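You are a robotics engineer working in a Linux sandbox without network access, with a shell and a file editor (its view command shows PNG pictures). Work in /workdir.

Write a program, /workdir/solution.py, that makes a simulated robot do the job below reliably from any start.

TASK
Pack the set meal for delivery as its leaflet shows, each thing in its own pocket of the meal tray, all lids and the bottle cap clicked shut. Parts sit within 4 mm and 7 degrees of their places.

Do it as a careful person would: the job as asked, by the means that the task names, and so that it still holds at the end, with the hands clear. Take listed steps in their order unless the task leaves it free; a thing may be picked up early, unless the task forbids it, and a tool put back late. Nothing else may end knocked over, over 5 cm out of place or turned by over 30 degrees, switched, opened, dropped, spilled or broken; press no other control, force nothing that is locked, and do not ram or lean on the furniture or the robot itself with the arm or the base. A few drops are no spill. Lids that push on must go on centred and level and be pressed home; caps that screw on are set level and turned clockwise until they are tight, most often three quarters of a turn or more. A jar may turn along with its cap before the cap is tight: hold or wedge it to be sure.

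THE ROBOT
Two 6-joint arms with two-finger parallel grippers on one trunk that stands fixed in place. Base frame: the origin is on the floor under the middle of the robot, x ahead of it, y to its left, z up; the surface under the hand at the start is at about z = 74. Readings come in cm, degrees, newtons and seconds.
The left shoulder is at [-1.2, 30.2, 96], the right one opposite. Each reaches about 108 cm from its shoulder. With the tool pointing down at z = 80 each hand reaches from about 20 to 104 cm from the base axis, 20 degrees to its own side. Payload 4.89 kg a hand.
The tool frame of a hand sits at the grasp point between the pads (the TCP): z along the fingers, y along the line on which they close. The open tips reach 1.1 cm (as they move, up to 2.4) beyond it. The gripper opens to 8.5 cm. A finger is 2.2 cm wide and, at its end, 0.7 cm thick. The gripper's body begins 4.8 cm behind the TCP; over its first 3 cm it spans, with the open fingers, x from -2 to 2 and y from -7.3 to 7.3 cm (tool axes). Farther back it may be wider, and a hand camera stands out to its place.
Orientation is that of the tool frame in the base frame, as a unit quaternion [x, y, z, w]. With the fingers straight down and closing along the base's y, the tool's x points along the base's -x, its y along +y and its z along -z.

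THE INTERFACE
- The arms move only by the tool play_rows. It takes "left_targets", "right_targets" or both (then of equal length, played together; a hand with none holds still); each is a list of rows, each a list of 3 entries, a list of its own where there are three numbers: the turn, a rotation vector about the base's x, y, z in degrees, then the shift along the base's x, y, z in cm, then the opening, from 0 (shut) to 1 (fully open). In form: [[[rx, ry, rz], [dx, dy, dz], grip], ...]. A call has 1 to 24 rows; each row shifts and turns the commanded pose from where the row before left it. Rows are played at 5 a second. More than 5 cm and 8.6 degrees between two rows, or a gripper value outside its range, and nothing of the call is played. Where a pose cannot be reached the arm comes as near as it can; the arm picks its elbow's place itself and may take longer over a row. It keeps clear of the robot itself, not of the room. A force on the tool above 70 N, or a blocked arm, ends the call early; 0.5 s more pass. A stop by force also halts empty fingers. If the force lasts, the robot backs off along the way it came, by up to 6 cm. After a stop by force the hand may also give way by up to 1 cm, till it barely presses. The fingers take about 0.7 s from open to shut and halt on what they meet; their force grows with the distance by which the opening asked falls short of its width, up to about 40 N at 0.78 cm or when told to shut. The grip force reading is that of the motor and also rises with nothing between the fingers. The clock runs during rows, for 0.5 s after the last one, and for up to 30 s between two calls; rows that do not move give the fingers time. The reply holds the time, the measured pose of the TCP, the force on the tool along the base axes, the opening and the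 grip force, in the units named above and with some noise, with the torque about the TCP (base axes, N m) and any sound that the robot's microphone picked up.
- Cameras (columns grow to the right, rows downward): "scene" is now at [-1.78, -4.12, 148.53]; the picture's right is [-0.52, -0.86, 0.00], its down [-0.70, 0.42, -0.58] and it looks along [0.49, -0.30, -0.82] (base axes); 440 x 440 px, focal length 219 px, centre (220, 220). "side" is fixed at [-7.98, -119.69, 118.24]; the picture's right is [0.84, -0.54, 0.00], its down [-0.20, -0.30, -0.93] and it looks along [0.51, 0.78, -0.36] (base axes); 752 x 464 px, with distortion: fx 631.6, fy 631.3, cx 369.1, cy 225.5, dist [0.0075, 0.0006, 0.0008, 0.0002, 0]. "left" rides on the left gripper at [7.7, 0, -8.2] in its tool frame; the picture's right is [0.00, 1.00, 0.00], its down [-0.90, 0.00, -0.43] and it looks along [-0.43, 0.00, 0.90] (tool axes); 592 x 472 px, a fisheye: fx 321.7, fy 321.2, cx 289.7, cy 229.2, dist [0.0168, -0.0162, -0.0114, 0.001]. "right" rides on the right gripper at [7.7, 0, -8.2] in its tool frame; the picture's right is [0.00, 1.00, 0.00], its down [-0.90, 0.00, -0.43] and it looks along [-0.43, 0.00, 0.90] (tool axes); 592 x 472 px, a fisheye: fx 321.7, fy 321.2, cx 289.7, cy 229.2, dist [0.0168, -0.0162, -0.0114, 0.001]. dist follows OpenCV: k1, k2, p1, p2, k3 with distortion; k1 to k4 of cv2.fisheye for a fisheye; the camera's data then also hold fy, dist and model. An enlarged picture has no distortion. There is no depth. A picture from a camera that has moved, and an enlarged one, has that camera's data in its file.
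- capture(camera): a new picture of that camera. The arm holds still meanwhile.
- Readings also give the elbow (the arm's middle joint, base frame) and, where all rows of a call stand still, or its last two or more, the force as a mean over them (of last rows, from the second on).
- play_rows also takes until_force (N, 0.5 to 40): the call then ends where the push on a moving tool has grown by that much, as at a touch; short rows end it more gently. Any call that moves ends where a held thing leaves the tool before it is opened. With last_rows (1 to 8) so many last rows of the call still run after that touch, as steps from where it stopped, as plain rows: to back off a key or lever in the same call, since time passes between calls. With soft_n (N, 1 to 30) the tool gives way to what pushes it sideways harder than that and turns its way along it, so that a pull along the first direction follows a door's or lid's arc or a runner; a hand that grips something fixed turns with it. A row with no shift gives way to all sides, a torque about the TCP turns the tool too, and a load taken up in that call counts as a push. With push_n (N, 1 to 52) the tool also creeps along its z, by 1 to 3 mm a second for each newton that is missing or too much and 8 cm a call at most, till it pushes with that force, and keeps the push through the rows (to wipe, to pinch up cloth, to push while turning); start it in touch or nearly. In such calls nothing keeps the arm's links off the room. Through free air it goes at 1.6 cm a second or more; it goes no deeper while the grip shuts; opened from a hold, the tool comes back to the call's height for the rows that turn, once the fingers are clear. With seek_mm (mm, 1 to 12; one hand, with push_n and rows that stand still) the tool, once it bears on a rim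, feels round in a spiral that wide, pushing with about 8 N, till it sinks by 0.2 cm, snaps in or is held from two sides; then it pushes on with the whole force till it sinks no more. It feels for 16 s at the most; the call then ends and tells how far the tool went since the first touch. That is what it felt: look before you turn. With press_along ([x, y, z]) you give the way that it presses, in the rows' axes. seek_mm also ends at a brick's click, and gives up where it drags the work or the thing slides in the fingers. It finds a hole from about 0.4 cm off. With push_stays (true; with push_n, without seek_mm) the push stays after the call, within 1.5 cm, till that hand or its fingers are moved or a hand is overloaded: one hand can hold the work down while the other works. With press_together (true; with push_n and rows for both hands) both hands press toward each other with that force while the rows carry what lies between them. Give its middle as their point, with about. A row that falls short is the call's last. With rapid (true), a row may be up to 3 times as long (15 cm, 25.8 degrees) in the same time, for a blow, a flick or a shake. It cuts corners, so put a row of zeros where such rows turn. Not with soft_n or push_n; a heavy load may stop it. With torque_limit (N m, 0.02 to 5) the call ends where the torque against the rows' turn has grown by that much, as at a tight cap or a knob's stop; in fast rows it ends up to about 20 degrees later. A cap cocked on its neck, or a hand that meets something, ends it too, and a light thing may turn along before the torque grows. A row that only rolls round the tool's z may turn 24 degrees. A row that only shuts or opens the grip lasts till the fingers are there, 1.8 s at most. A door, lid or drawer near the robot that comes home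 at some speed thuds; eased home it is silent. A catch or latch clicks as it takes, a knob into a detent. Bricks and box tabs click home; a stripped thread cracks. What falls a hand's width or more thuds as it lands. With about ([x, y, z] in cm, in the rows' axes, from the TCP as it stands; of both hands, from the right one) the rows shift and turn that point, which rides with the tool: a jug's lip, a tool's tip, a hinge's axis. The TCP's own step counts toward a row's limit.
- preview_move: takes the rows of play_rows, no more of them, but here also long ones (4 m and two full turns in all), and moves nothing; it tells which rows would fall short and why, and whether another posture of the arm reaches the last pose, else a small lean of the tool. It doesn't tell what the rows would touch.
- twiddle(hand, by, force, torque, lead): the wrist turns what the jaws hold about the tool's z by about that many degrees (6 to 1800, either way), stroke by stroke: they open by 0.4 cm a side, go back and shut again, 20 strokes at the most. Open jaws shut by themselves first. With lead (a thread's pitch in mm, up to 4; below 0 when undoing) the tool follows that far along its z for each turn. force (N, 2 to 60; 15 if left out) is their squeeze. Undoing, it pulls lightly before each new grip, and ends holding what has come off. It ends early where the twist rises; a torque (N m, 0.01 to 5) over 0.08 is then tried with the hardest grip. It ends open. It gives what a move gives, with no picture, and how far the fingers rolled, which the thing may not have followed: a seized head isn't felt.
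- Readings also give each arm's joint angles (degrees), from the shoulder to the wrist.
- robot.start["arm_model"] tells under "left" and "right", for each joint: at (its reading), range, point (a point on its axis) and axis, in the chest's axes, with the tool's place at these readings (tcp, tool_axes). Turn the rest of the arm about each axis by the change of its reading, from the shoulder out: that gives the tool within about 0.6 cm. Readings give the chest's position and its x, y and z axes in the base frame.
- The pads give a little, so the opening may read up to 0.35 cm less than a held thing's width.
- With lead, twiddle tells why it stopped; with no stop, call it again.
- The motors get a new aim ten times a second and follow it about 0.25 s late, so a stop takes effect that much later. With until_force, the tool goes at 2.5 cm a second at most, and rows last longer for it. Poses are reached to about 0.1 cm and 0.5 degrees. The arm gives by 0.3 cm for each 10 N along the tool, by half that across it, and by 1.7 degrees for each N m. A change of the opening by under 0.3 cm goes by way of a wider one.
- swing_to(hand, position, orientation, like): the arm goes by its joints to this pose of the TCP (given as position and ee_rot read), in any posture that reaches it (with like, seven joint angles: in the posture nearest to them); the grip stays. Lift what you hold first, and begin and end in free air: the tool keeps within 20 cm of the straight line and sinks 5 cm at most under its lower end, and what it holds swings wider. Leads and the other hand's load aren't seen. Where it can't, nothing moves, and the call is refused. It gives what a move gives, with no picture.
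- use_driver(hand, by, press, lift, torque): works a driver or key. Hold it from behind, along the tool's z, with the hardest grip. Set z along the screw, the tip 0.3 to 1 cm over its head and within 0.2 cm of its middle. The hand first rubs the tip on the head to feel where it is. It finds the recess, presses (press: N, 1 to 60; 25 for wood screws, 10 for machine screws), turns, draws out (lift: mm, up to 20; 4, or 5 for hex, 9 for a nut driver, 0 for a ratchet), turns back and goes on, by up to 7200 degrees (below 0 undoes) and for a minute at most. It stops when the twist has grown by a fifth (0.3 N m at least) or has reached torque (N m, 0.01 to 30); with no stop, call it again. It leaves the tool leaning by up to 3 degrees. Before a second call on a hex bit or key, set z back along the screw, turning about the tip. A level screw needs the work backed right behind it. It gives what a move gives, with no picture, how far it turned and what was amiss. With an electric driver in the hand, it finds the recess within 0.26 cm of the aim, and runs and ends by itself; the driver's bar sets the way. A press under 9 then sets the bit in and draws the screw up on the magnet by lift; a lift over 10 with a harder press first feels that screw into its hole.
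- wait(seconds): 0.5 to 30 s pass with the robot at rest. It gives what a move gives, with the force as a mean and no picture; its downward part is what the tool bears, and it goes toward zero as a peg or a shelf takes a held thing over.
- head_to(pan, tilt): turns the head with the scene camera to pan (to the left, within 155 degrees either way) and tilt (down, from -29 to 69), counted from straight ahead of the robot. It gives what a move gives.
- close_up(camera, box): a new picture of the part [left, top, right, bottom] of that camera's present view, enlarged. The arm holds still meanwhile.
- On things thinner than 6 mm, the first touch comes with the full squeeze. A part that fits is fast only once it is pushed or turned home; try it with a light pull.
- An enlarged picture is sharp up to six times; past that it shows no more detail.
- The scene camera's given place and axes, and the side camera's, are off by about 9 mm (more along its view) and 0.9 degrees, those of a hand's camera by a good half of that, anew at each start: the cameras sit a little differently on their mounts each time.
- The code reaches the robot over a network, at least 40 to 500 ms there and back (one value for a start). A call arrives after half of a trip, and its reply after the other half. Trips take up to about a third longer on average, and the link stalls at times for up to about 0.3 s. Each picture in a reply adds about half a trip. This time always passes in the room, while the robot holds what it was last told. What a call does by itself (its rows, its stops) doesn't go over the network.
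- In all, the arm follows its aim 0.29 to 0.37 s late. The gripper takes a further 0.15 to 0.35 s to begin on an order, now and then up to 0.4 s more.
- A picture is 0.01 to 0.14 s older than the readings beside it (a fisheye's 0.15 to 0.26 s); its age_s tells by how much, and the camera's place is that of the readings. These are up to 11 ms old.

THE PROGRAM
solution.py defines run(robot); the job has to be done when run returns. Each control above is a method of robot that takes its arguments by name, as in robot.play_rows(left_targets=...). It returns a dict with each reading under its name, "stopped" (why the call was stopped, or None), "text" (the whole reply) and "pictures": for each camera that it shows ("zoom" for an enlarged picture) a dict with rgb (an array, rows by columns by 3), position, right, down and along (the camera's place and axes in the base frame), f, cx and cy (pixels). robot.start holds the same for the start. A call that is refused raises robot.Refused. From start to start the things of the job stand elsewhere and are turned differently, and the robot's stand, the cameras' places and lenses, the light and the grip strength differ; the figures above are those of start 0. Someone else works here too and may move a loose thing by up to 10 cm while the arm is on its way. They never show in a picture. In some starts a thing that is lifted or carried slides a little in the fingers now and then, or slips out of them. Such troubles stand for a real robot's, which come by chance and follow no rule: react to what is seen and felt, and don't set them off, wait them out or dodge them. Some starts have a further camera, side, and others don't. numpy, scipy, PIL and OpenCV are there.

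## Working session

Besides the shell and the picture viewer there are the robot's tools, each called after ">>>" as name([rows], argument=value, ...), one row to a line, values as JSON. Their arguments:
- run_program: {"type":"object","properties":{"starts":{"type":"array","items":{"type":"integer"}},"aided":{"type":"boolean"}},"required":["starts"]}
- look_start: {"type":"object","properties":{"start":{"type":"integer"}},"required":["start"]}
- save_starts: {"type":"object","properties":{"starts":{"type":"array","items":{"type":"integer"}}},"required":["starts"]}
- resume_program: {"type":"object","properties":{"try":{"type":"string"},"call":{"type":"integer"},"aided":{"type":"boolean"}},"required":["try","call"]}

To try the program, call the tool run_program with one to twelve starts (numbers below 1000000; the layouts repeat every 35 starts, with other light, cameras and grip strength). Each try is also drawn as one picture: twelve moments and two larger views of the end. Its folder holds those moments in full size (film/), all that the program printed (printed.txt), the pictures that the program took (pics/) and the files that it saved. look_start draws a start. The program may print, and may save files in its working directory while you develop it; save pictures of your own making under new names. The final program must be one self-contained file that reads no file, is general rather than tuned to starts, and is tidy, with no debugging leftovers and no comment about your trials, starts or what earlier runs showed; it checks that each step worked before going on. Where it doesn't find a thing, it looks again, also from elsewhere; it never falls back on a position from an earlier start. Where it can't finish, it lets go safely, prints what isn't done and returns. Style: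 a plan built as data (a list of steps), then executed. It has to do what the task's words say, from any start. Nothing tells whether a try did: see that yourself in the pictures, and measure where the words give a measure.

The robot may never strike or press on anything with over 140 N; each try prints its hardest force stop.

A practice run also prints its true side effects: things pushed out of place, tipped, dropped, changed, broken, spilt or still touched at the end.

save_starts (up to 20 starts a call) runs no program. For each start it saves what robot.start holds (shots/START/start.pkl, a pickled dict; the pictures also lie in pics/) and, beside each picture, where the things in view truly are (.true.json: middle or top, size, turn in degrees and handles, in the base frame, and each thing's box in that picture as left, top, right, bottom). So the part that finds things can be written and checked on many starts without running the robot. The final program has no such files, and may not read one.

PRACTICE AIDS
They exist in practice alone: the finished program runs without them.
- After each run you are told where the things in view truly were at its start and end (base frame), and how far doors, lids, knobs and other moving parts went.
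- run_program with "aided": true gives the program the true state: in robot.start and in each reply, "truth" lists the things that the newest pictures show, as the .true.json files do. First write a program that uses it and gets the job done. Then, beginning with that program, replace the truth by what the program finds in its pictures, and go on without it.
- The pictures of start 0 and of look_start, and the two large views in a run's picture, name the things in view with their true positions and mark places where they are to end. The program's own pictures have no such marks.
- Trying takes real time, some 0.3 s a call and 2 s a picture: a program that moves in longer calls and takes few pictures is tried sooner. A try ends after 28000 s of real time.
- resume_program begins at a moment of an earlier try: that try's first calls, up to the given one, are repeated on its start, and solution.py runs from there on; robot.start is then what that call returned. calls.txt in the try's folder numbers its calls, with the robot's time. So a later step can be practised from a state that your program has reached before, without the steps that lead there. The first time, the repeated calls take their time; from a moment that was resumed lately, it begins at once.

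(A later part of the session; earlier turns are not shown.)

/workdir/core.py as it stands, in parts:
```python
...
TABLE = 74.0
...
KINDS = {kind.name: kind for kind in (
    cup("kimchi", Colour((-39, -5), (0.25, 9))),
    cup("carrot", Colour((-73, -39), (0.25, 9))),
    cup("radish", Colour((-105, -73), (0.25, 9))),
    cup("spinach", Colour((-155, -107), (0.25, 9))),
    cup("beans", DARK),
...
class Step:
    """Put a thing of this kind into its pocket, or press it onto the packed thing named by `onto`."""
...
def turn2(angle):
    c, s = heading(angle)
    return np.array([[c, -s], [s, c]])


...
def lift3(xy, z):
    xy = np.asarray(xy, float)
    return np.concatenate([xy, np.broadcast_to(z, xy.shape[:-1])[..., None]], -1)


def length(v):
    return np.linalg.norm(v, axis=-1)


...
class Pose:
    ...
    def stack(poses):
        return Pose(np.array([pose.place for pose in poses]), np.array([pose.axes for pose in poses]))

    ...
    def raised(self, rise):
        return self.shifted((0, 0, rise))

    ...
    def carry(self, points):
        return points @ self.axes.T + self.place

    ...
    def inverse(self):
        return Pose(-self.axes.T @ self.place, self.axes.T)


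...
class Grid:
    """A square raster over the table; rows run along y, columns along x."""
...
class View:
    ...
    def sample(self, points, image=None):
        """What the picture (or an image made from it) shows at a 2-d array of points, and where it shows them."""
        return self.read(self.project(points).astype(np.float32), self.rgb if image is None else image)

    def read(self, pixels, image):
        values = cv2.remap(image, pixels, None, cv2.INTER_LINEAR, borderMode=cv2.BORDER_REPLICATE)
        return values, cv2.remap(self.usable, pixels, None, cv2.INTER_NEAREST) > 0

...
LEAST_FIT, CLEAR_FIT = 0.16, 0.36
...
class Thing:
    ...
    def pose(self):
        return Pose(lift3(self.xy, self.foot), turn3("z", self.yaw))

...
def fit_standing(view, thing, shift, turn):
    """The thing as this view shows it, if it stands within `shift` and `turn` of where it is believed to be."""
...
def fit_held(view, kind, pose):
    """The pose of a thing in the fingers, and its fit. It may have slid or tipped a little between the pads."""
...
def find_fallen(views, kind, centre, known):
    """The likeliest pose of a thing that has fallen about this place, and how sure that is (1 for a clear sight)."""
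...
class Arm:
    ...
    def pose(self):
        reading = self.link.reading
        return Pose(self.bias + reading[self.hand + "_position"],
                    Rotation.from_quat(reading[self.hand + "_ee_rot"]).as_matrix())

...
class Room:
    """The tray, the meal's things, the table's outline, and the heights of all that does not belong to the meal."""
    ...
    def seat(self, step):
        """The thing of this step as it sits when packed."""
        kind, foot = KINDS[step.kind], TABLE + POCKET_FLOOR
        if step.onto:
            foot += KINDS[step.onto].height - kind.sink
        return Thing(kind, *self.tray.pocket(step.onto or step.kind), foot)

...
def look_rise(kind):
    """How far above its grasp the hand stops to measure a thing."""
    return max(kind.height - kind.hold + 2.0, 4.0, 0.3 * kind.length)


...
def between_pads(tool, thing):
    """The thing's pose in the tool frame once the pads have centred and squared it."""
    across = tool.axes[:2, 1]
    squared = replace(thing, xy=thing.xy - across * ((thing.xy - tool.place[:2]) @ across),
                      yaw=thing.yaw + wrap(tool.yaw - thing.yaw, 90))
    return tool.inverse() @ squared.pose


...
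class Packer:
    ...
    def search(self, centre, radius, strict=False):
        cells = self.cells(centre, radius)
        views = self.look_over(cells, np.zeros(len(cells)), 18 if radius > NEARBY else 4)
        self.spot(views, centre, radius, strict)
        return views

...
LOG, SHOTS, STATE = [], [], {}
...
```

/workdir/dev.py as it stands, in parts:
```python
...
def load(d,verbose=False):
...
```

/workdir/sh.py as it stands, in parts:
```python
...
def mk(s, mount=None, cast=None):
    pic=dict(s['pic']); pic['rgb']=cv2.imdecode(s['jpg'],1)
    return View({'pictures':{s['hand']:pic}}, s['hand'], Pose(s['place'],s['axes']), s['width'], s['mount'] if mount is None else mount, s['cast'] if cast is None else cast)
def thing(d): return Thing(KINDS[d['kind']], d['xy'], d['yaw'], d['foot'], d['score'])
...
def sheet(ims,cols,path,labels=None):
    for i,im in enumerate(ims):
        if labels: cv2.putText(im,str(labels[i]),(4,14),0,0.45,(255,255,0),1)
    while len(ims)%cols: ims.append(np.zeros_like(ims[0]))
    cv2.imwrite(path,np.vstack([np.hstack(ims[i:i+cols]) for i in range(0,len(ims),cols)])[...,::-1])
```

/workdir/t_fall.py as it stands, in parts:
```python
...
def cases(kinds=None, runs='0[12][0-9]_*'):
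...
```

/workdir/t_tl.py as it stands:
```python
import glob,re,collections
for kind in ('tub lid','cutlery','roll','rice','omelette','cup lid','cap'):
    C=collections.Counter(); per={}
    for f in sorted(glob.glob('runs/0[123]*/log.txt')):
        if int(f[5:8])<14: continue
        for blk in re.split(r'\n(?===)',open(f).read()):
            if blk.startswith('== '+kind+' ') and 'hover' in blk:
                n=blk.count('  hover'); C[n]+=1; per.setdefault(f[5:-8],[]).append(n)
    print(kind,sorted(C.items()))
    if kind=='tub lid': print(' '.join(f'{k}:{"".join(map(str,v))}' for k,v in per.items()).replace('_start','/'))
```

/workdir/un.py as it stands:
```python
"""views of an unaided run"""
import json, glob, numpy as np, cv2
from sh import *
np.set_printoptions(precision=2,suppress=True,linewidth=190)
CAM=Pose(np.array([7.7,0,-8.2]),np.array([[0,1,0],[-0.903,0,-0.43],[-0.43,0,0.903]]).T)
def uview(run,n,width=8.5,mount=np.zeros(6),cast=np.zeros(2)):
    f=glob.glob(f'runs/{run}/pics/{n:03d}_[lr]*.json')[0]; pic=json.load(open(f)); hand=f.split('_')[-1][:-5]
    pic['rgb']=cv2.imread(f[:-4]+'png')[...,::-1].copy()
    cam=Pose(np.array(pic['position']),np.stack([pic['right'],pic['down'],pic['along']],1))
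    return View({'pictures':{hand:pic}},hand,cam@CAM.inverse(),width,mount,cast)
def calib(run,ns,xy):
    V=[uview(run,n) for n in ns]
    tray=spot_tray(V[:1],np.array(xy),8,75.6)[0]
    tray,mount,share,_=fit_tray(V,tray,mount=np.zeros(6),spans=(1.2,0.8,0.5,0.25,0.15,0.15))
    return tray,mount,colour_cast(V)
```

View /workdir/m34b.png

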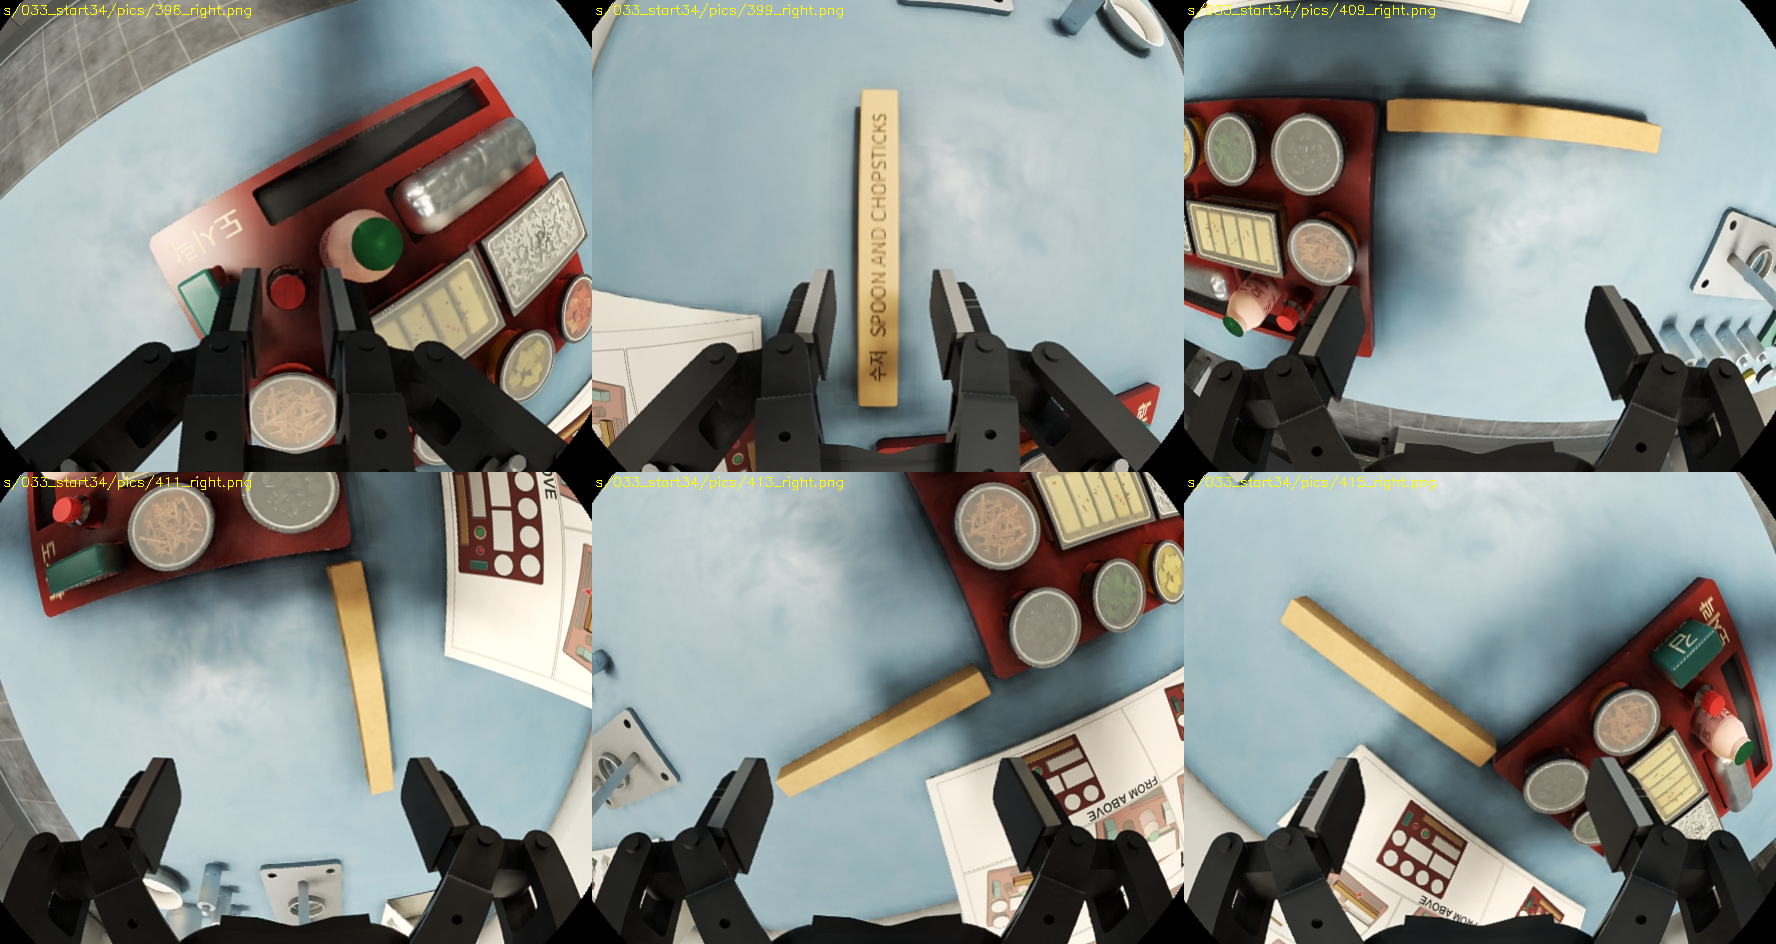

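```bash
cd /workdir && sed -i "s/if kind=='tub lid'/if kind in ('cap','cutlery')/" t_tl.py && python t_tl.py | cut -c1-900; cat > solution.py <<'EOF'
def run(robot):
    r = robot.capture(camera="right")
    print([t for t in r["truth"] if "cutlery" in t["name"]])
EOF
```

```text
tub lid [(1, 85), (2, 25), (3, 5), (4, 10)]
cutlery [(1, 53), (2, 5), (3, 2)]
014/11:1 014/16:1 014/19:1 014/4:2 015/0:1 015/1:1 015/16:1 015/17:1 015/2:1 015/9:1 016/38:1 016/40:322 016/41:1 016/42:1 016/43:1 016/47:1 018/10:3 018/13:1 018/14:1 018/15:1 018/18:1 018/19:1 019/45:1 019/80:2 020/115:1 020/73:1 020/74:1 020/76:1 020/77:1 020/78:1 022/106:1 022/107:1 022/110:1 022/114:1 022/116:1 022/117:1 024/180:1 024/185:1 024/186:1 024/187:1 024/191:1 024/194:1 025/177:1 025/183:1 025/190:1 025/192:1 028/21:1 028/22:1 028/56:1 028/57:1 028/58:1 028/59:1 029/213:1 029/219:1 029/90:1 029/91:1 034/32:2 034/33:1
roll [(1, 56), (2, 5), (3, 1)]
rice [(1, 61)]
omelette [(1, 61), (2, 2), (3, 1)]
cup lid [(1, 283)]
cap [(1, 55), (2, 2), (3, 7), (4, 15)]
014/11:1 014/16:1 014/19:1 014/4:1 015/0:1 015/1:1 015/16:1 015/17:1 015/2:1 015/9:1 016/38:3 016/40:1 016/41:1 016/42:1 016/47:4444422341 018/10:1 018/13:1 018/14:1 018/15:1 018/18:1 018/19:1 020/115:1 020/73:1 020/74:1 020/76:1 020/77:1 020/78:1 022/106:1 022/107:444144144313413334 022/110:1 022/117:1 023/143:1 024/180:1 024/185:1 024/186:1 024/187:1 024/191:1 024/194:1 025/177:1 025/183:1 025/190:1 025/192:1 028/21:1 028/22:1 028/56:1 028/57:1 028/58:1 028/59:1 029/213:1 029/219:1 029/90:1 034/32:1 034/33:1
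```

>>> resume_program(try="033_start34", call=370, aided=true)

```text
start 34: the program ran to its end; ended at 803 s after 1 calls; force stops 0; side effects: none; picture: runs/035_start34/film.png
truly, at the start (base frame, cm): meal tray middle [68.9, -0.1, 74.8], turned -43.0 degrees; kimchi cup middle [38.8, 15.4, 75.9], turned -39.0 degrees; pickled radish cup middle [48.0, -5.6, 75.9], turned -65.0 degrees; spinach cup middle [64.9, 36.9, 75.9], turned -69.0 degrees; braised bean cup middle [46.0, 6.8, 75.9], turned 10.0 degrees; carrot salad cup middle [32.4, 7.5, 75.9], turned -97.0 degrees; rice tub middle [87.9, -15.5, 75.9], turned -58.0 degrees; rolled omelette tub middle [88.7, -31.1, 75.9], turned -62.0 degrees; foil rice roll middle [75.7, -31.4, 75.9], turned -46.0 degrees; yoghurt drink middle [52.0, 40.0, 77.7], turned -70.0 degrees; soy sauce bottle middle [28.5, 15.1, 76.5], turned 153.0 degrees; seaweed packet middle [67.6, -22.5, 76.2], turned 23.0 degrees; cutlery box middle [98.0, -11.0, 75.1], turned -45.0 degrees; round lid middle [55.5, 16.2, 74.5], turned -48.0 degrees; round lid middle [54.4, 25.7, 74.5], turned 47.0 degrees; round lid middle [46.4, 22.5, 74.5], turned -46.0 degrees
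truly, at the end (base frame, cm): meal tray middle [69.0, -0.2, 74.8], turned -43.0 degrees; kimchi cup middle [67.3, 13.6, 76.3], turned -31.0 degrees; pickled radish cup middle [72.5, 8.8, 76.3], turned -68.0 degrees; spinach cup middle [77.9, 3.9, 76.3], turned -102.0 degrees; braised bean cup middle [83.1, -1.0, 76.3], turned -13.0 degrees; carrot salad cup middle [78.5, -7.1, 76.3], turned -84.0 degrees; rice tub middle [63.3, 6.9, 76.3], turned -43.0 degrees; rolled omelette tub middle [71.8, -1.0, 76.3], turned -43.0 degrees; foil rice roll middle [60.1, 0.6, 76.3], turned -43.0 degrees; yoghurt drink middle [67.8, -6.5, 78.1], turned -108.0 degrees; soy sauce bottle middle [71.3, -9.6, 76.9], turned 150.0 degrees; seaweed packet middle [73.9, -13.0, 76.6], turned 137.0 degrees; cutlery box middle [96.8, -8.5, 75.2], turned -37.0 degrees; round lid middle [78.5, -7.1, 77.9], turned -61.0 degrees; round lid middle [83.1, -1.0, 77.9], turned 24.0 degrees; round lid middle [77.9, 3.9, 77.9], turned -59.0 degrees
[{'name': 'cutlery box', 'centre': [96.8, -8.5, 75.2], 'size': [20.0, 2.4, 2.2], 'yaw': -37.0, 'tilt': 90, 'foot_top_z': [74.0, 76.4]}]
```

```bash
cd /workdir && cp final.py solution.py; cat src/b_geom.py; sed -n 1,110p src/c_view.py
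```

```text
class Trouble(Exception):
    """A step did not work out."""


class OutOfReach(Trouble):
    """No hand can get at a thing as matters stand."""


class Missing(Trouble):
    """A thing has to be looked for about this place; it may have fallen there."""

    def __init__(self, reason, kind, xy, fallen=False):
        super().__init__(reason)
        self.kind, self.xy, self.fallen = kind, xy, fallen


MISHAPS = (Trouble, ValueError, IndexError, cv2.error)  # the last three come of pictures that show too little


# ---------------------------------------------------------------- geometry

def wrap(angle, period=360.0):
    return (angle + period / 2) % period - period / 2


def heading(angle):
    a = np.radians(angle)
    return np.stack([np.cos(a), np.sin(a)], -1)


def bearing(v):
    return np.degrees(np.arctan2(v[..., 1], v[..., 0]))


def turn2(angle):
    c, s = heading(angle)
    return np.array([[c, -s], [s, c]])


def turn3(axis, angle):
    vectors = np.outer(angle, np.eye(3)["xyz".index(axis)])
    return Rotation.from_rotvec(vectors, degrees=True).as_matrix().reshape(*np.shape(angle), 3, 3)


def lift3(xy, z):
    xy = np.asarray(xy, float)
    return np.concatenate([xy, np.broadcast_to(z, xy.shape[:-1])[..., None]], -1)


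def length(v):
    return np.linalg.norm(v, axis=-1)


def outline(long, wide, corner=0.0, step=0.25):
    """Points and outward normals round a circle (wide = 0) or along the straight sides of a box."""
    if not wide:
        normals = heading(np.linspace(0, 360, max(24, int(np.pi * long / step)), endpoint=False))
        return normals * long / 2, normals
    points, normals = [], []
    for normal, out, side in (((1, 0), long, wide), ((-1, 0), long, wide), ((0, 1), wide, long), ((0, -1), wide, long)):
        half = side / 2 - corner
        along = np.linspace(-half, half, max(7, int(2 * half / step)))
        points.append(np.multiply(normal, out / 2) + np.outer(along, (-normal[1], normal[0])))
        normals.append(np.tile(normal, (len(along), 1)))
    return np.vstack(points), np.vstack(normals).astype(float)


def outside(local, long, wide):
    """Signed distance of points from a circle (wide = 0) or a box about the origin."""
    if not wide:
        return length(local) - long / 2
    over = np.abs(local) - (long / 2, wide / 2)
    return length(np.maximum(over, 0)) + np.minimum(over.max(-1), 0)


FINGERS_DOWN = np.diag([-1.0, 1.0, -1.0])


@dataclass
class Pose:
    """A place and the axes of a frame, or arrays of them."""
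    place: np.ndarray
    axes: np.ndarray

    @staticmethod
    def of(place, yaw, lean=0.0):
        """The hand's camera faces along `yaw`; `lean` tips the fingers toward the camera's side."""
        return Pose(np.array(place, float), turn3("z", yaw) @ FINGERS_DOWN @ turn3("y", lean))

    @staticmethod
    def stack(poses):
        return Pose(np.array([pose.place for pose in poses]), np.array([pose.axes for pose in poses]))

    @property
    def yaw(self):
        return float(bearing(self.axes[:2, 1])) - 90.0

    @property
    def lean(self):
        return float(np.degrees(np.arctan2(self.axes[2, 0], -self.axes[2, 2])))

    def shifted(self, shift):
        return Pose(self.place + shift, self.axes)

    def raised(self, rise):
        return self.shifted((0, 0, rise))

    def at_height(self, z):
        return Pose(lift3(self.place[..., :2], z), self.axes)

    def __getitem__(self, index):
        return Pose(self.place[index], self.axes[index])

    def apart(self, other):
        """A distance between poses, in which four degrees count as one centimetre."""
        return length(self.place - other.place) + 10 * np.linalg.norm(self.axes - other.axes, axis=(-2, -1))

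    def carry(self, points):
        return points @ self.axes.T + self.place

    def __matmul__(self, other):
        return Pose(self.place + self.axes @ other.place, self.axes @ other.axes)

    def inverse(self):
        return Pose(-self.axes.T @ self.place, self.axes.T)


@dataclass
class Grid:
    """A square raster over the table; rows run along y, columns along x."""
    centre: np.ndarray
    half: float
    cell: float

    def __post_init__(self):
        self.size = 2 * int(round(self.half / self.cell)) + 1
        axis = (np.arange(self.size) - self.size // 2) * self.cell
        self.xy = np.stack(np.meshgrid(axis, axis), -1) + self.centre
        axis = axis[0] + (4 * np.arange(-1, self.size // 4 + 2) + 1.5) * self.cell
        self.coarse = np.stack(np.meshgrid(axis, axis), -1) + self.centre

    def refine(self, values):
        """Spreads smooth values from the coarse points over all cells."""
        fine = cv2.resize(values.astype(np.float32), None, fx=4, fy=4, interpolation=cv2.INTER_LINEAR)
        return np.ascontiguousarray(fine[4:4 + self.size, 4:4 + self.size])

    def index(self, xy):
        ij = np.round((np.asarray(xy) - self.centre) / self.cell).astype(int) + self.size // 2
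        ij = np.clip(ij, 0, self.size - 1)
        return ij[..., 1], ij[..., 0]


# ---------------------------------------------------------------- the gripper's shape

FULL_OPENING = 8.5


def tip_reach(opening):
    """How far the fingertips stand beyond the TCP."""
    return float(np.interp(opening, [0, 2.1, 3.4, 4.7, 5.9, 7.2, 8.5], [2.42, 2.40, 2.33, 2.15, 1.91, 1.58, 1.08]))


def fingertips(opening):
    """The two corners of the edge in which the fingers end, midway between the pads, in the tool frame."""
    return np.array([(side, 0, tip_reach(opening)) for side in (-1.1, 1.1)])


def gripper_boxes(opening):
    """The fingers, their links and the palm as (low, high) corners in the tool frame."""
    tip, gap = tip_reach(opening), opening / 2
    boxes = [((-3.8, -4.3, -9.0), (3.8, 4.3, -7.0)),
             ((-2.0, -2.5, -7.0), (2.0, 2.5, -5.5)),
             ((-0.7, -2.5, -5.5), (0.7, 2.5, -4.8))]
    for x, y0, y1, z0, z1 in ((1.1, gap, gap + 0.75, tip - 1.9, tip),
                              (1.1, gap, gap + 1.4, tip - 3.8, tip - 1.9),
                              (1.6, gap, gap + 2.4, tip - 5.0, tip - 3.8),
                              (2.0, 0.75 * gap, gap + 3.3, -7.8, tip - 5.0)):
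        boxes += [((-x, y0, z0), (x, y1, z1)), ((-x, -y1, z0), (x, -y0, z1))]
    return np.array(boxes)


def box_points(low, high, step):
    """Points spread over the surface of a box."""
    axes = [np.linspace(a, b, int(np.ceil((b - a) / step)) + 1) for a, b in zip(low, high)]
    points = np.stack(np.meshgrid(*axes), -1).reshape(-1, 3)
    return points[(np.isclose(points, low) | np.isclose(points, high)).any(1)]


@cache
def hand_shape(opening):
    """The hand as points and radii in the tool frame: the gripper's skin, then balls for its body and camera."""
    skin = np.vstack([box_points(low, high, 1.15 if high[2] > -1.5 else 2.2) for low, high in gripper_boxes(opening)])
    balls = np.array([(0, 0, -11, 4.8), (0, 0, -15, 4.8), (0, 0, -19, 4.8), (8.0, 0, -9.6, 3.0), (4.5, 0, -12, 3.0)])
    return np.vstack([skin, balls[:, :3]]), np.r_[np.zeros(len(skin)), balls[:, 3]]


# Weights that spread balls along the arm, from the elbow over the wrist's joints.
ARM_BLEND = np.vstack([np.linspace(np.eye(4)[k], np.eye(4)[k + 1], count + 1)[1:] for k, count in enumerate((8, 3, 2))])


# ---------------------------------------------------------------- pictures

TABLE_TINT = np.float32([-0.22, 0.125])  # the blue table's chroma under white light


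class View:
    """A picture with its camera. `mount` corrects the stated camera pose: a shift and a turn in its own axes."""

    def __init__(self, reply, camera, tool=None, opening=FULL_OPENING, mount=np.zeros(6), cast=np.zeros(2)):
        self.picture = picture = reply["pictures"][camera]
        self.camera, self.tool, self.opening = camera, tool, opening
        self.rgb = np.asarray(picture["rgb"], np.float32)
        self.focal = np.array([picture["f"], picture.get("fy", picture["f"])])
        self.middle = np.array([picture["cx"], picture["cy"]]) - 0.5
        self.fisheye = picture["dist"] if picture.get("model") == "fisheye" else None
        u, _, v = np.linalg.svd(np.stack([picture["right"], picture["down"], picture["along"]], 1))
        self.stated_axes = u @ v
        self.remount(mount)
        self.usable = self.find_usable()
        self.rebalance(cast)

    def remount(self, mount):
        self.place = np.asarray(self.picture["position"], float) + self.stated_axes @ mount[:3]
        self.axes = self.stated_axes @ Rotation.from_rotvec(mount[3:], degrees=True).as_matrix()

    def stretch(self, angle):
        k, s = self.fisheye, angle * angle
        return 1 + s * (k[0] + s * (k[1] + s * (k[2] + s * k[3])))

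    def project(self, points):
        q = (points - self.place) @ self.axes
        if self.fisheye is None:
            scale = 1 / np.maximum(q[..., 2], 1e-3)
        else:
            radius = np.hypot(q[..., 0], q[..., 1]) + 1e-9
            angle = np.minimum(np.arctan2(radius, q[..., 2]), 1.3)
            scale = angle * self.stretch(angle) / radius
        return q[..., :2] * scale[..., None] * self.focal + self.middle

    def rays(self, pixels):
        """Unit rays through pixels, in the camera's own axes."""
        q = (pixels - self.middle) / self.focal
        if self.fisheye is None:
            return lift3(q, 1.0) / length(lift3(q, 1.0))[..., None]
        radius = length(q) + 1e-9
        angle = radius
        for _ in range(8):
            angle = radius / self.stretch(angle)
        return lift3(q * (np.sin(angle) / radius)[..., None], np.cos(angle))

    def land(self, rays, z):
        """Where rays meet the level plane at height z."""
        way = rays @ self.axes.T
        return self.place[:2] + way[:, :2] * ((z - self.place[2]) / way[:, 2])[:, None]

    def find_usable(self):
        """The pixels that show the room, not the lens's rim or the hand's own gripper."""
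        rows, cols = self.rgb.shape[:2]
        usable = np.zeros((rows, cols), np.uint8)
        usable[2:-2, 2:-2] = 1
        if self.fisheye is not None:
            v, u = np.mgrid[:rows, :cols]
            usable[np.hypot(u - self.middle[0], v - self.middle[1]) > 0.97 * self.focal[0]] = 0
        if self.tool is not None:
            for low, high in gripper_boxes(self.opening)[1:]:
                usable[self.silhouette(self.tool.carry(box_points(low - 0.05, high + 0.05, 1.0)))] = 0
        return usable

    def rebalance(self, cast):
        """Takes the camera's colour cast out, and notes how light the table is."""
        gains = np.exp([-cast[0], 0, -cast[1]]).astype(np.float32)
        self.rgb = (np.asarray(self.picture["rgb"], np.float32) + 12) * gains - 12
        rgb = self.rgb[::4, ::4][self.usable[::4, ::4] > 0]
        red, blue = chroma(rgb).T
        bare = (blue - red > 0.14) & (red < -0.05) & (blue > 0) & (rgb[:, 1] > 50)
        self.table_light = float(np.median(rgb[bare, 1])) if bare.sum() > 100 else 160.0

    def sample(self, points, image=None):
        """What the picture (or an image made from it) shows at a 2-d array of points, and where it shows them."""
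        return self.read(self.project(points).astype(np.float32), self.rgb if image is None else image)

    def read(self, pixels, image):
        values = cv2.remap(image, pixels, None, cv2.INTER_LINEAR, borderMode=cv2.BORDER_REPLICATE)
        return values, cv2.remap(self.usable, pixels, None, cv2.INTER_NEAREST) > 0

    def plane(self, grid, z):
        """The pixels of a level grid's cells, and how steeply each is seen (0 to 1)."""
        points = lift3(grid.coarse, z)
        way = self.place - points
        steep = np.clip((way[..., 2] / length(way) - 0.5) / 0.35, 0, 1)
        return grid.refine(self.project(points)), grid.refine(steep)

    def silhouette(self, points):
        mask = np.zeros(self.rgb.shape[:2], np.uint8)
        pixels = np.round(np.clip(self.project(points), -3000, 3000)).astype(np.int32)
        return cv2.fillConvexPoly(mask, cv2.convexHull(pixels), 1) > 0

    def hide(self, kind, pose, margin):
        """Leaves out the pixels that a thing covers; of a lid that can be seen through, only its skirt."""
        covered = self.silhouette(pose.carry(kind.corners(margin)))
        if kind.see_through:
            window = outline(kind.length - 0.7, kind.width and kind.width - 0.7)[0]
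            covered &= ~np.logical_and(*(self.silhouette(pose.carry(lift3(window, z))) for z in (0.0, kind.height)))
        self.usable[covered] = 0


def chroma(rgb):
    """Red over green and blue over green, as logarithms: nearly the same in light and in shade."""
```

```bash
cd /workdir && cat src/[a-h]_*.py src/z_dbg.py > core.py && cat > t_34.py <<'EOF'
from un import *
import core
run='033_start34'
tray,mount,cast=calib(run,[7,10,12,16,19],(69,0))
print(tray.xy,tray.yaw,mount)
pickle.dump((tray,mount,cast),open('c34.pkl','wb'))
K=KINDS['cutlery']
v=uview(run,420,3.8,mount,cast)
t=fit_standing(v,Thing(K,np.array([96.8,-8.5]),-37.,TABLE),2.6,8.0); print('pick',t.xy,t.yaw,t.score,v.tool.place,v.tool.lean)
tool=v.tool.raised(-look_rise(K)); load=between_pads(tool,t); first=load
for n in (427,430,437,444):
    v=uview(run,n,2.15,mount,cast)
    p,s=fit_held(v,K,v.tool@load); load=v.tool.inverse()@p
    print(n,load.place-first.place,round(s,2),core.LOG[-1])
room=Room(tray); seat=room.seat(Step('cutlery'))
v=uview(run,455,2.7,mount,cast); s=fit_standing(v,seat,0.8,6.0); print('placed',(s.xy-seat.xy)@turn2(seat.yaw),s.score)
EOF
OPENBLAS_NUM_THREADS=1 python t_34.py
cat > t_let.py <<'EOF'
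from un import *
K=KINDS['cutlery']
def lettering(view,t):
    strip=Grid(np.zeros(2),0.4*K.length,0.1).xy
    strip=strip[np.abs(strip[:,0,1])<0.45]
    rgb,seen=view.sample(t.pose.carry(lift3(strip,K.height)))
    light=np.log(rgb.sum(-1)+36).mean(0); seen=seen.all(0)
    ripple=np.abs(light-ndimage.gaussian_filter1d(light,4))[seen]
    return float(np.median(ripple)),int(seen.sum())
tray,mount,cast=pickle.load(open('c34.pkl','rb'))
for n in (409,411,413,415,417,420):
    v=uview('033_start34',n,3.8 if n==420 else 8.5,mount,cast)
    print('side',n,lettering(v,fit_standing(v,Thing(K,np.array([96.8,-8.5]),-37.,TABLE),1.0,4.0)))
R=[];P=[]
for f in sorted(glob.glob('runs/0[123]*/shots.pkl')):
    if int(f[5:8])<14: continue
    for i,s in enumerate(pickle.load(open(f,'rb'))['shots']):
        for t in s['tags']:
            if t[0]=='pick' and t[2]['kind']=='cutlery' and t[2]['score']>LEAST_FIT:
                v=mk(s); R.append((*lettering(v,thing(t[2])),f[5:-10],i,round(t[2]['score'],2),[q['tilt'] for q in s['truth'] or [] if 'cutl' in q['name']]))
            if t[0]=='placed' and t[2]['kind'] in('cutlery','roll','rice','omelette','seaweed'):
                P.append((t[2]['kind'],t[2]['score'],*np.abs((t[2]['xy']-t[1]['xy'])@turn2(t[1]['yaw']))))
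R.sort()
for r in R[:12]: print(r)
print(len(R),np.percentile([r[0] for r in R],[10,50,90]))
for k in ('cutlery','roll','rice','omelette','seaweed'):
    a=np.array([p[1:] for p in P if p[0]==k]); print(k,len(a),'score',np.sort(a[:,0])[:6],np.median(a[:,0]).round(2),'along',np.sort(a[:,1])[-6:],'across',np.sort(a[:,2])[-3:])
EOF
OPENBLAS_NUM_THREADS=1 python t_let.py
```

```text
[68.88 -0.04] -42.72790506030647 [-0.17  0.21  0.18  0.28  0.5  -0.22]
pick [96.85 -8.31] -36.9517971334695 0.17013682359346907 [96.2  -8.18 83.94] 29.70164462676193
427 [0.23 0.   0.14] 0.52   held #-1 [ 0.23  0.    0.13 -0.16  0.    0.27] 0.52 slid [ 0.26  0.02  0.51 -0.01 -0.08  0.02] 0.64 w 2.15 SLID
430 [0.33 0.03 0.94] 0.62   held #-1 [-0.03 -0.04 -0.02  0.19  0.   -0.32] 0.17 slid [ 0.1   0.03  0.8   0.13 -1.03 -0.23] 0.62 w 2.15 SLID
437 [0.29 0.03 0.92] 0.58   held #-1 [-0.04 -0.   -0.02  0.04  0.   -0.07] 0.58 slid [-0.01 -0.    0.04  0.05 -0.27 -0.08] 0.59 w 2.15 
444 [0.27 0.03 0.91] 0.6   held #-1 [-0.02  0.   -0.01  0.    0.   -0.  ] 0.6 slid [ 0.03  0.    0.06 -0.   -0.63  0.01] 0.61 w 2.15 
placed [-0.26 -0.06] 0.3780372898231602
side 409 (0.004418849945068359, 161)
side 411 (0.0032243728637695312, 161)
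side 413 (0.0029621124267578125, 161)
side 415 (0.0030241012573242188, 161)
side 417 (0.0023717880249023438, 161)
side 420 (0.005429744720458984, 161)
(0.0386042594909668, 161, '024_start194', 79, 0.46, [0])
(0.038962364196777344, 161, '018_start10', 76, 0.67, [0])
(0.039515018463134766, 161, '028_start58', 90, 0.53, [0])
(0.041112422943115234, 161, '024_start186', 92, 0.7, [0])
(0.04120922088623047, 154, '019_start45', 20, 0.65, [0])
(0.04308128356933594, 161, '019_start45', 21, 0.65, [0])
(0.04373455047607422, 161, '016_start38', 115, 0.69, [0])
(0.044363975524902344, 161, '029_start90', 139, 0.67, [0])
(0.045597076416015625, 161, '025_start192', 83, 0.71, [0])
(0.04589986801147461, 161, '029_start90', 145, 0.68, [0])
(0.046282291412353516, 161, '014_start11', 81, 0.69, [0])
(0.047545433044433594, 161, '016_start43', 249, 0.63, [0])
83 [0.05 0.06 0.08]
cutlery 57 score [0.53 0.54 0.56 0.57 0.58 0.58] 0.72 along [0.18 0.2  0.21 0.22 0.25 0.41] across [0.14 0.14 0.16]
roll 56 score [0.32 0.33 0.36 0.4  0.42 0.45] 0.57 along [0.16 0.2  0.32 0.34 0.58 0.61] across [0.14 0.15 0.15]
rice 60 score [0.46 0.48 0.53 0.55 0.57 0.59] 0.68 along [0.1  0.11 0.11 0.12 0.12 0.14] across [0.11 0.13 0.15]
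omelette 62 score [0.45 0.51 0.53 0.54 0.54 0.58] 0.69 along [0.1  0.1  0.1  0.11 0.11 0.18] across [0.14 0.14 0.14]
seaweed 58 score [0.14 0.15 0.18 0.18 0.19 0.28] 0.51 along [0.25 0.28 0.33 0.34 0.63 1.07] across [0.29 0.36 1.08]
```

```bash
cd /workdir && cat > t_w.py <<'EOF'
import glob,re,collections
for kind in ('roll','cutlery','seaweed'):
    W=collections.defaultdict(list); Pl=collections.Counter()
    for f in sorted(glob.glob('runs/0[123]*/log.txt')):
        if int(f[5:8])<12: continue
        for blk in re.split(r'\n(?===)',open(f).read()):
            if blk.startswith('== '+kind+' '):
                g=re.search(r'gripped (\S+) (\S+)',blk); t=re.search(r'pick .*fit (\S+).*tilt (\d+)',blk); turn=re.search(r'turn (\S+)',blk)
                if g and t: W[int(t[2])].append((float(g[1]),float(t[1]),turn[1],f[5:-8]))
                p=re.search(r'placed .*tilt (\d+)',blk)
                if p: Pl[int(p[1])]+=1
                if p and int(p[1])>5: print('   placed',kind,p[1],f)
    print(kind,'placed tilts',dict(Pl))
    for t,v in W.items():
        v.sort(); print('  tilt',t,len(v),v[:5],v[-2:])
EOF
python t_w.py; grep -h -A1 "fallen .* \(roll\|seaweed\|cutlery\)" runs/0[12]*/log.txt | grep -o "fallen #[0-9]* [a-z]*\|truth.*" | paste -s | sed 's/fallen/\n/g' | grep truth | cut -c1-80 | head -60; grep -l "fallen .* seaweed" runs/*/log.txt
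```

```text
   placed roll 48 runs/016_start40/log.txt
   placed roll 180 runs/022_start117/log.txt
roll placed tilts {0: 54, 48: 1, 5: 1, 180: 1}
  tilt 0 67 [(3.97, 0.46, '0', '029_start90'), (3.97, 0.52, '-180', '018_start13'), (3.97, 0.6, '-180', '014_start16'), (3.98, 0.49, '-180', '024_start186'), (3.98, 0.51, '-180', '029_start213')] [(4.03, 0.46, '-180', '016_start40'), (4.03, 0.56, '0', '022_start106')]
  tilt 90 1 [(3.78, 0.2, '-180', '016_start40')] [(3.78, 0.2, '-180', '016_start40')]
  tilt 48 1 [(4.14, 0.2, '-180', '016_start40')] [(4.14, 0.2, '-180', '016_start40')]
  tilt 180 2 [(3.99, 0.35, '0', '022_start117'), (4.0, 0.47, '0', '022_start117')] [(3.99, 0.35, '0', '022_start117'), (4.0, 0.47, '0', '022_start117')]
cutlery placed tilts {0: 57, 4: 1}
  tilt 0 79 [(2.36, 0.66, '-180', '024_start185'), (2.36, 0.67, '-180', '016_start40'), (2.37, 0.67, '0', '018_start10'), (2.37, 0.68, '-180', '016_start40'), (2.37, 0.69, '-180', '016_start38')] [(2.56, 0.76, '36', '015_start17'), (4.07, 0.69, '-144', '016_start38')]
   placed seaweed 68 runs/016_start43/log.txt
   placed seaweed 14 runs/022_start114/log.txt
   placed seaweed 90 runs/023_start140/log.txt
   placed seaweed 180 runs/023_start143/log.txt
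   placed seaweed 180 runs/023_start146/log.txt
   placed seaweed 49 runs/024_start185/log.txt
seaweed placed tilts {0: 53, 68: 1, 14: 1, 90: 1, 180: 2, 49: 1}
  tilt 0 68 [(2.17, 0.61, '-180', '024_start187'), (2.18, 0.44, '-180', '016_start47'), (2.18, 0.51, '-180', '028_start59'), (2.18, 0.54, '-180', '022_start117'), (2.18, 0.69, '-180', '023_start153')] [(5.22, 0.44, '-90', '015_start0'), (5.22, 0.44, '-90', '020_start115')]
  tilt 90 2 [(0.01, 0.32, '-90', '016_start42'), (2.22, 0.23, '-180', '023_start140')] [(0.01, 0.32, '-90', '016_start42'), (2.22, 0.23, '-180', '023_start140')]
 #110 cutlery	truth [([34.4, -46.7, 75.1], 0, -90.0)]	
 #117 roll	truth [([41.5, -38.2, 76.0], 48, 1.0)]	
 #134 roll	truth [([40.9, -39.8, 77.3], 77, -180.0)]	
 #140 roll	truth [([40.9, -39.8, 77.3], 77, -180.0)]	
 #165 cutlery	truth [([36.4, -73.9, 75.1], 0, 90.0)]	
 #175 cutlery	truth [([36.5, -73.9, 75.1], 0, 90.0)]	
 #133 cutlery	truth [([49.4, -56.9, 75.1], 0, -8.0)]	
 #105 roll	truth [([45.1, 9.5, 77.5], 0, -92.0)]	
 #111 roll	truth [([46.8, 9.8, 77.5], 0, -94.0)]	
 #136 seaweed	truth [([51.6, -15.3, 75.1], 90, 14.0)]	
 #159 roll	truth [([38.7, -41.3, 75.9], 0, 59.0)]	
 #169 roll	truth [([38.9, -41.4, 75.9], 0, -121.0)]	
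 #179 roll	truth [([38.6, -41.5, 75.9], 0, 60.0)]	
 #237 seaweed	truth [([39.6, -67.9, 76.6], 68, -115.0)]	
 #24 cutlery	truth [([96.8, -3.8, 75.1], 0, -31.0)]	
 #30 cutlery	truth [([94.8, -1.8, 75.1], 0, -30.0)]	
 #93 seaweed	truth [([52.7, -17.2, 76.2], 0, 55.0)]	
 #99 roll	truth [([57.3, -2.9, 75.9], 0, 90.0)]	
 #126 seaweed	truth [([63.2, -20.2, 76.2], 0, 76.0)]	
 #231 cutlery	truth [([66.2, -82.6, 75.1], 0, 127.0)]	
 #118 seaweed	truth [([87.4, -20.1, 77.2], 29, -3.0)]	
 #228 seaweed	truth [([87.5, -24.4, 76.2], 0, 90.0)]	
 #280 cutlery	truth [([97.8, -6.9, 75.1], 0, 38.0)]	
 #222 roll	truth [([27.6, -40.9, 75.9], 180, -101.0)]	
 #59 seaweed	truth [([59.2, -57.9, 76.6], 90, 71.0)]	
 #64 seaweed	truth [([59.2, -57.9, 76.6], 90, 71.0)]	
 #77 seaweed	truth [([59.2, -57.9, 76.6], 90, 71.0)]	
 #82 seaweed	truth [([59.2, -57.9, 76.6], 90, 71.0)]	
 #87 seaweed	truth [([59.2, -57.9, 76.6], 90, 71.0)]	
 #93 seaweed	truth [([58.8, -57.7, 76.6], 90, 71.0)]	
 #99 seaweed	truth [([58.8, -57.7, 76.6], 90, 71.0)]	
 #105 seaweed	truth [([58.8, -57.7, 76.6], 90, 71.0)]	
 #113 seaweed	truth [([45.4, -51.1, 77.0], 90, 93.0)]	
 #119 seaweed	truth [([45.0, -51.1, 77.0], 90, 93.0)]	
 #126 seaweed	truth [([59.7, -57.3, 76.6], 90, 90.0)]	
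 #132 seaweed	truth [([59.2, -57.3, 76.6], 90, 90.0)]	
 #139 seaweed	truth [([60.0, -57.1, 76.6], 90, 90.0)]	
 #145 seaweed	truth [([59.6, -57.1, 76.6], 90, 91.0)]	
 #152 seaweed	truth [([60.0, -57.3, 76.6], 90, 90.0)]	
 #159 seaweed	truth [([60.0, -57.0, 76.6], 90, 90.0)]	
 #166 seaweed	truth [([60.0, -57.3, 76.6], 90, 90.0)]	
 #173 seaweed	truth [([59.9, -57.2, 76.6], 90, 90.0)]	
 #59 seaweed	truth [([31.8, -56.5, 75.1], 90, 20.0)]	
 #66 seaweed	truth [([30.0, -79.1, 75.1], 90, 86.0)]	
 #91 seaweed	truth [([65.8, -25.5, 75.9], 113, -17.0)]	
 #98 seaweed	truth [([65.0, -21.3, 75.1], 90, 19.0)]	
 #104 seaweed	truth [([65.0, -21.3, 75.1], 90, 19.0)]	
 #54 seaweed	truth [([30.4, -58.8, 76.6], 90, -161.0)]	
 #59 seaweed	truth [([30.4, -58.8, 76.6], 90, -161.0)]	
 #66 seaweed	truth [([29.9, -59.1, 76.6], 90, 150.0)]	
 #72 seaweed	truth [([29.9, -59.0, 76.6], 90, 150.0)]	
 #78 seaweed	truth [([30.0, -58.9, 76.6], 90, 151.0)]	
 #84 seaweed	truth [([30.1, -58.7, 76.6], 90, 151.0)]	
 #90 seaweed	truth [([30.3, -58.4, 76.6], 90, 152.0)]	
 #96 seaweed	truth [([30.6, -57.9, 76.6], 90, 151.0)]	
 #102 seaweed	truth [([30.7, -57.6, 76.6], 90, 151.0)]	
 #108 seaweed	truth [([31.0, -57.2, 76.6], 90, 152.0)]	
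 #114 seaweed	truth [([31.1, -56.9, 76.6], 90, 152.0)]	
 #86 seaweed	truth [([79.1, 12.1, 76.8], 49, 44.0)]	
 #93 seaweed	truth [([87.5, 3.3, 76.2], 0, -84.0)]	
runs/016_start42/log.txt
runs/016_start43/log.txt
runs/022_start106/log.txt
runs/022_start107/log.txt
runs/022_start114/log.txt
runs/023_start140/log.txt
runs/023_start143/log.txt
runs/023_start146/log.txt
runs/023_start153/log.txt
runs/024_start185/log.txt
```

```bash
cd /workdir && cat > t_sw.py <<'EOF'
from un import *
K=KINDS['seaweed']
u,z=np.meshgrid(np.arange(-3,3.01,0.05),np.arange(4.9,-0.41,-0.05))
def face(v,pose):
    eye=pose.inverse().carry(v.place)-K.middle
    rgb,seen=v.sample(pose.carry(np.stack([u*-np.sign(eye[1]),np.full(u.shape,1.1*np.sign(eye[1])),z],-1)))
    return np.ascontiguousarray((rgb*(0.5+0.5*seen[...,None])).clip(0,255).astype(np.uint8)),abs(eye[1])/length(eye)
ims=[];lab=[];cases=[]
for run in ('016_start42','023_start143','023_start146','024_start185','022_start114'):
    S=load(run)['shots']
    for i,s in enumerate(S):
        for t in s['tags']:
            if t[0]=='fallen' and t[1]=='seaweed':
                V=[mk(q) for q in S[i-t[2]+1:i+1]]
                pose,sure=find_fallen(V,K,t[3],[thing(d) for d in t[4]])
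                print(run,i,pose.carry(K.middle),pose.axes[2].round(2),round(sure,2))
                cases.append((run,i,t[2],pose))
                for v in V:
                    im,c=face(v,pose); ims.append(im); lab.append('%s %d %.1f'%(run[-3:],i,c))
pickle.dump(cases,open('sw.pkl','wb'))
sheet(ims,10,'sw.png',lab)
EOF
OPENBLAS_NUM_THREADS=1 python t_sw.py; python -c "
import cv2; m=cv2.imread('/workdir/sw.png'); cv2.imwrite('/workdir/sw.png',cv2.resize(m,None,fx=1.4,fy=1.4,interpolation=cv2.INTER_CUBIC))"; cat src/z_tip.py src/z_mix.py
```

```text
016_start42 136 [ 51.64 -15.46  74.8 ] [ 0.02  1.   -0.01] 1.06
023_start143 59 [ 31.73 -56.58  74.82] [0.13 0.99 0.04] 1.14
023_start143 66 [ 29.65 -79.26  74.89] [-0.01  1.   -0.09] 1.13
023_start143 73 [ 29.9  -78.96  76.12] [-0.01  0.01  1.  ] 1.23
023_start146 91 [ 66.06 -25.83  75.44] [0.02 0.92 0.4 ] 1.01
023_start146 98 [ 64.78 -21.84  75.23] [ 0.03  0.97 -0.22] 0.94
023_start146 104 [ 64.87 -21.47  74.8 ] [-0.    0.99  0.12] 1.01
023_start146 111 [ 64.94 -24.72  76.19] [0.   0.02 1.  ] 0.91
024_start185 86 [78.87 11.96 76.24] [-0.12  0.94  0.33] 1.18
024_start185 93 [87.52  3.59 76.  ] [ 0.02 -0.13  0.99] 1.04
024_start185 103 [87.59  5.43 75.99] [0.05 0.08 1.  ] 0.85
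022_start114 118 [ 87.45 -19.82  77.12] [-0.51 -0.    0.86] 0.85
022_start114 228 [ 87.66 -24.27  75.95] [-0.04  0.02  1.  ] 0.99


# practice only: tips things over on purpose, to exercise the recovery
import random as _random
_wt, _aim = Packer.work_through, Packer.aim
TIP = dict(left={'radish': 1, 'beans': 1, 'soy': 1, 'seaweed': 1, 'cap': 3}, rng=None)
def work_through(self, plan):
    _wt(self, [s for s in PLAN if s.kind in TIP['left']])
    note('DONE', [str(s) for s in self.room.done]); print(LOG[-1])
    self.room.done[:] = list(PLAN)
def aim(self, arm, step, nudge):
    if TIP['rng'] is None: TIP['rng'] = _random.Random(int(1000 * abs(self.room.tray.xy.sum())))
    if TIP['left'].get(step.kind, 0) <= 0: return _aim(self, arm, step, nudge)
    TIP['left'][step.kind] -= 1
    rng, p = TIP['rng'], arm.pose
    arm.follow([arm.within_reach(p.raised(4.0))])
    stop = next(stopovers(self.room, arm, arm.load, self.room.tray.xy, self.room.seat(step)))
    if step.kind == 'cap':
        goal = Pose.of(lift3(stop.xy, TABLE + rng.uniform(5, 9)), arm.pose.yaw, rng.choice([20, 40, 60]))
    else:
        goal = Pose.of(lift3(stop.xy, TABLE + 5.5), arm.pose.yaw, 62)
    if not arm.reaches(goal) or self.room.clearance(arm, goal, 6.0) < 0.5:
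        goal = Pose.of(goal.place, bearing(stop.xy - arm.base[:2]), goal.lean)
    self.travel(arm, arm.within_reach(goal))
    arm.load = None; arm.set_opening(min(arm.width + 2.5, 8.5)); arm.course = np.zeros(2)
    raise Trouble('DROP ' + step.kind)
Packer.work_through, Packer.aim = work_through, aim


# practice only: lets things fall on purpose, to exercise the recovery
import os, random as _random
_follow, _aim = Arm.follow, Packer.aim
DROP = dict(rng=None, seen=set(), now=None, chance=0.4)
def aim(self, arm, step, nudge):
    if DROP['rng'] is None: DROP['rng'] = _random.Random(int(1000 * abs(self.room.tray.xy.sum())))
    if step not in DROP['seen']:
        DROP['seen'].add(step)
        if DROP['rng'].random() < CHANCE.get(step.kind, CHANCE['']): DROP['now'] = self.room
    return _aim(self, arm, step, nudge)
def follow(self, poses, stride=ROW_SHIFT, rest=1):
    room = DROP['now']
    if not (room and self.load): return _follow(self, poses, stride, rest)
    DROP['now'] = None
    near = [k for k, p in enumerate(poses) if room.tray.gap(p.place[:2]) < 2.5 and k > 1] or [len(poses) - 1]
    k = max(DROP['rng'].choice(near) - 2, 0) if DROP['rng'].random() < 0.4 else DROP['rng'].randrange(min(len(poses), 16))
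    rows = self.rows_through(poses[:k + 6], stride); n = len(self.rows_through(poses[:k + 1], stride))
    g = min((self.load.span + 2.0) / 8.5, 1)
    rows = [[np.round(t, 4).tolist(), np.round(s, 4).tolist(), 0 if i < n else g] for i, (t, s) in enumerate(rows)]
    before = self.pose.place[:2]
    while rows:
        m = len(rows) % 24 or 24
        self.link.call('play_rows', **{self.hand + '_targets': rows[:m]}); rows = rows[m:]
    shift = self.pose.place[:2] - before; self.course = shift / max(length(shift), 5.0)
    name, self.load, self.opening = self.load.kind.name, None, self.width
    raise Trouble('DROP ' + name)
CHANCE = {'': 0.25, 'yoghurt': 0.6, 'soy': 0.5, 'seaweed': 0.5, 'cap': 0.6, 'roll': 0.5, 'cutlery': 0.4}
Arm.follow, Packer.aim = follow, aim
CHANCE = {'': 0.08, 'roll': 1.0, 'cutlery': 0.8, 'rice': 0.4, 'omelette': 0.4, 'tub lid': 0.3}
_insert, MISS = Packer.insert, {}
def insert(self, arm, step, goal):
    if step not in MISS: MISS[step] = 4 * (DROP['rng'].random() < 0.12)
    if MISS[step]:
        MISS[step] -= 1; note('  forced miss'); return False
    return _insert(self, arm, step, goal)
Packer.insert = insert
```

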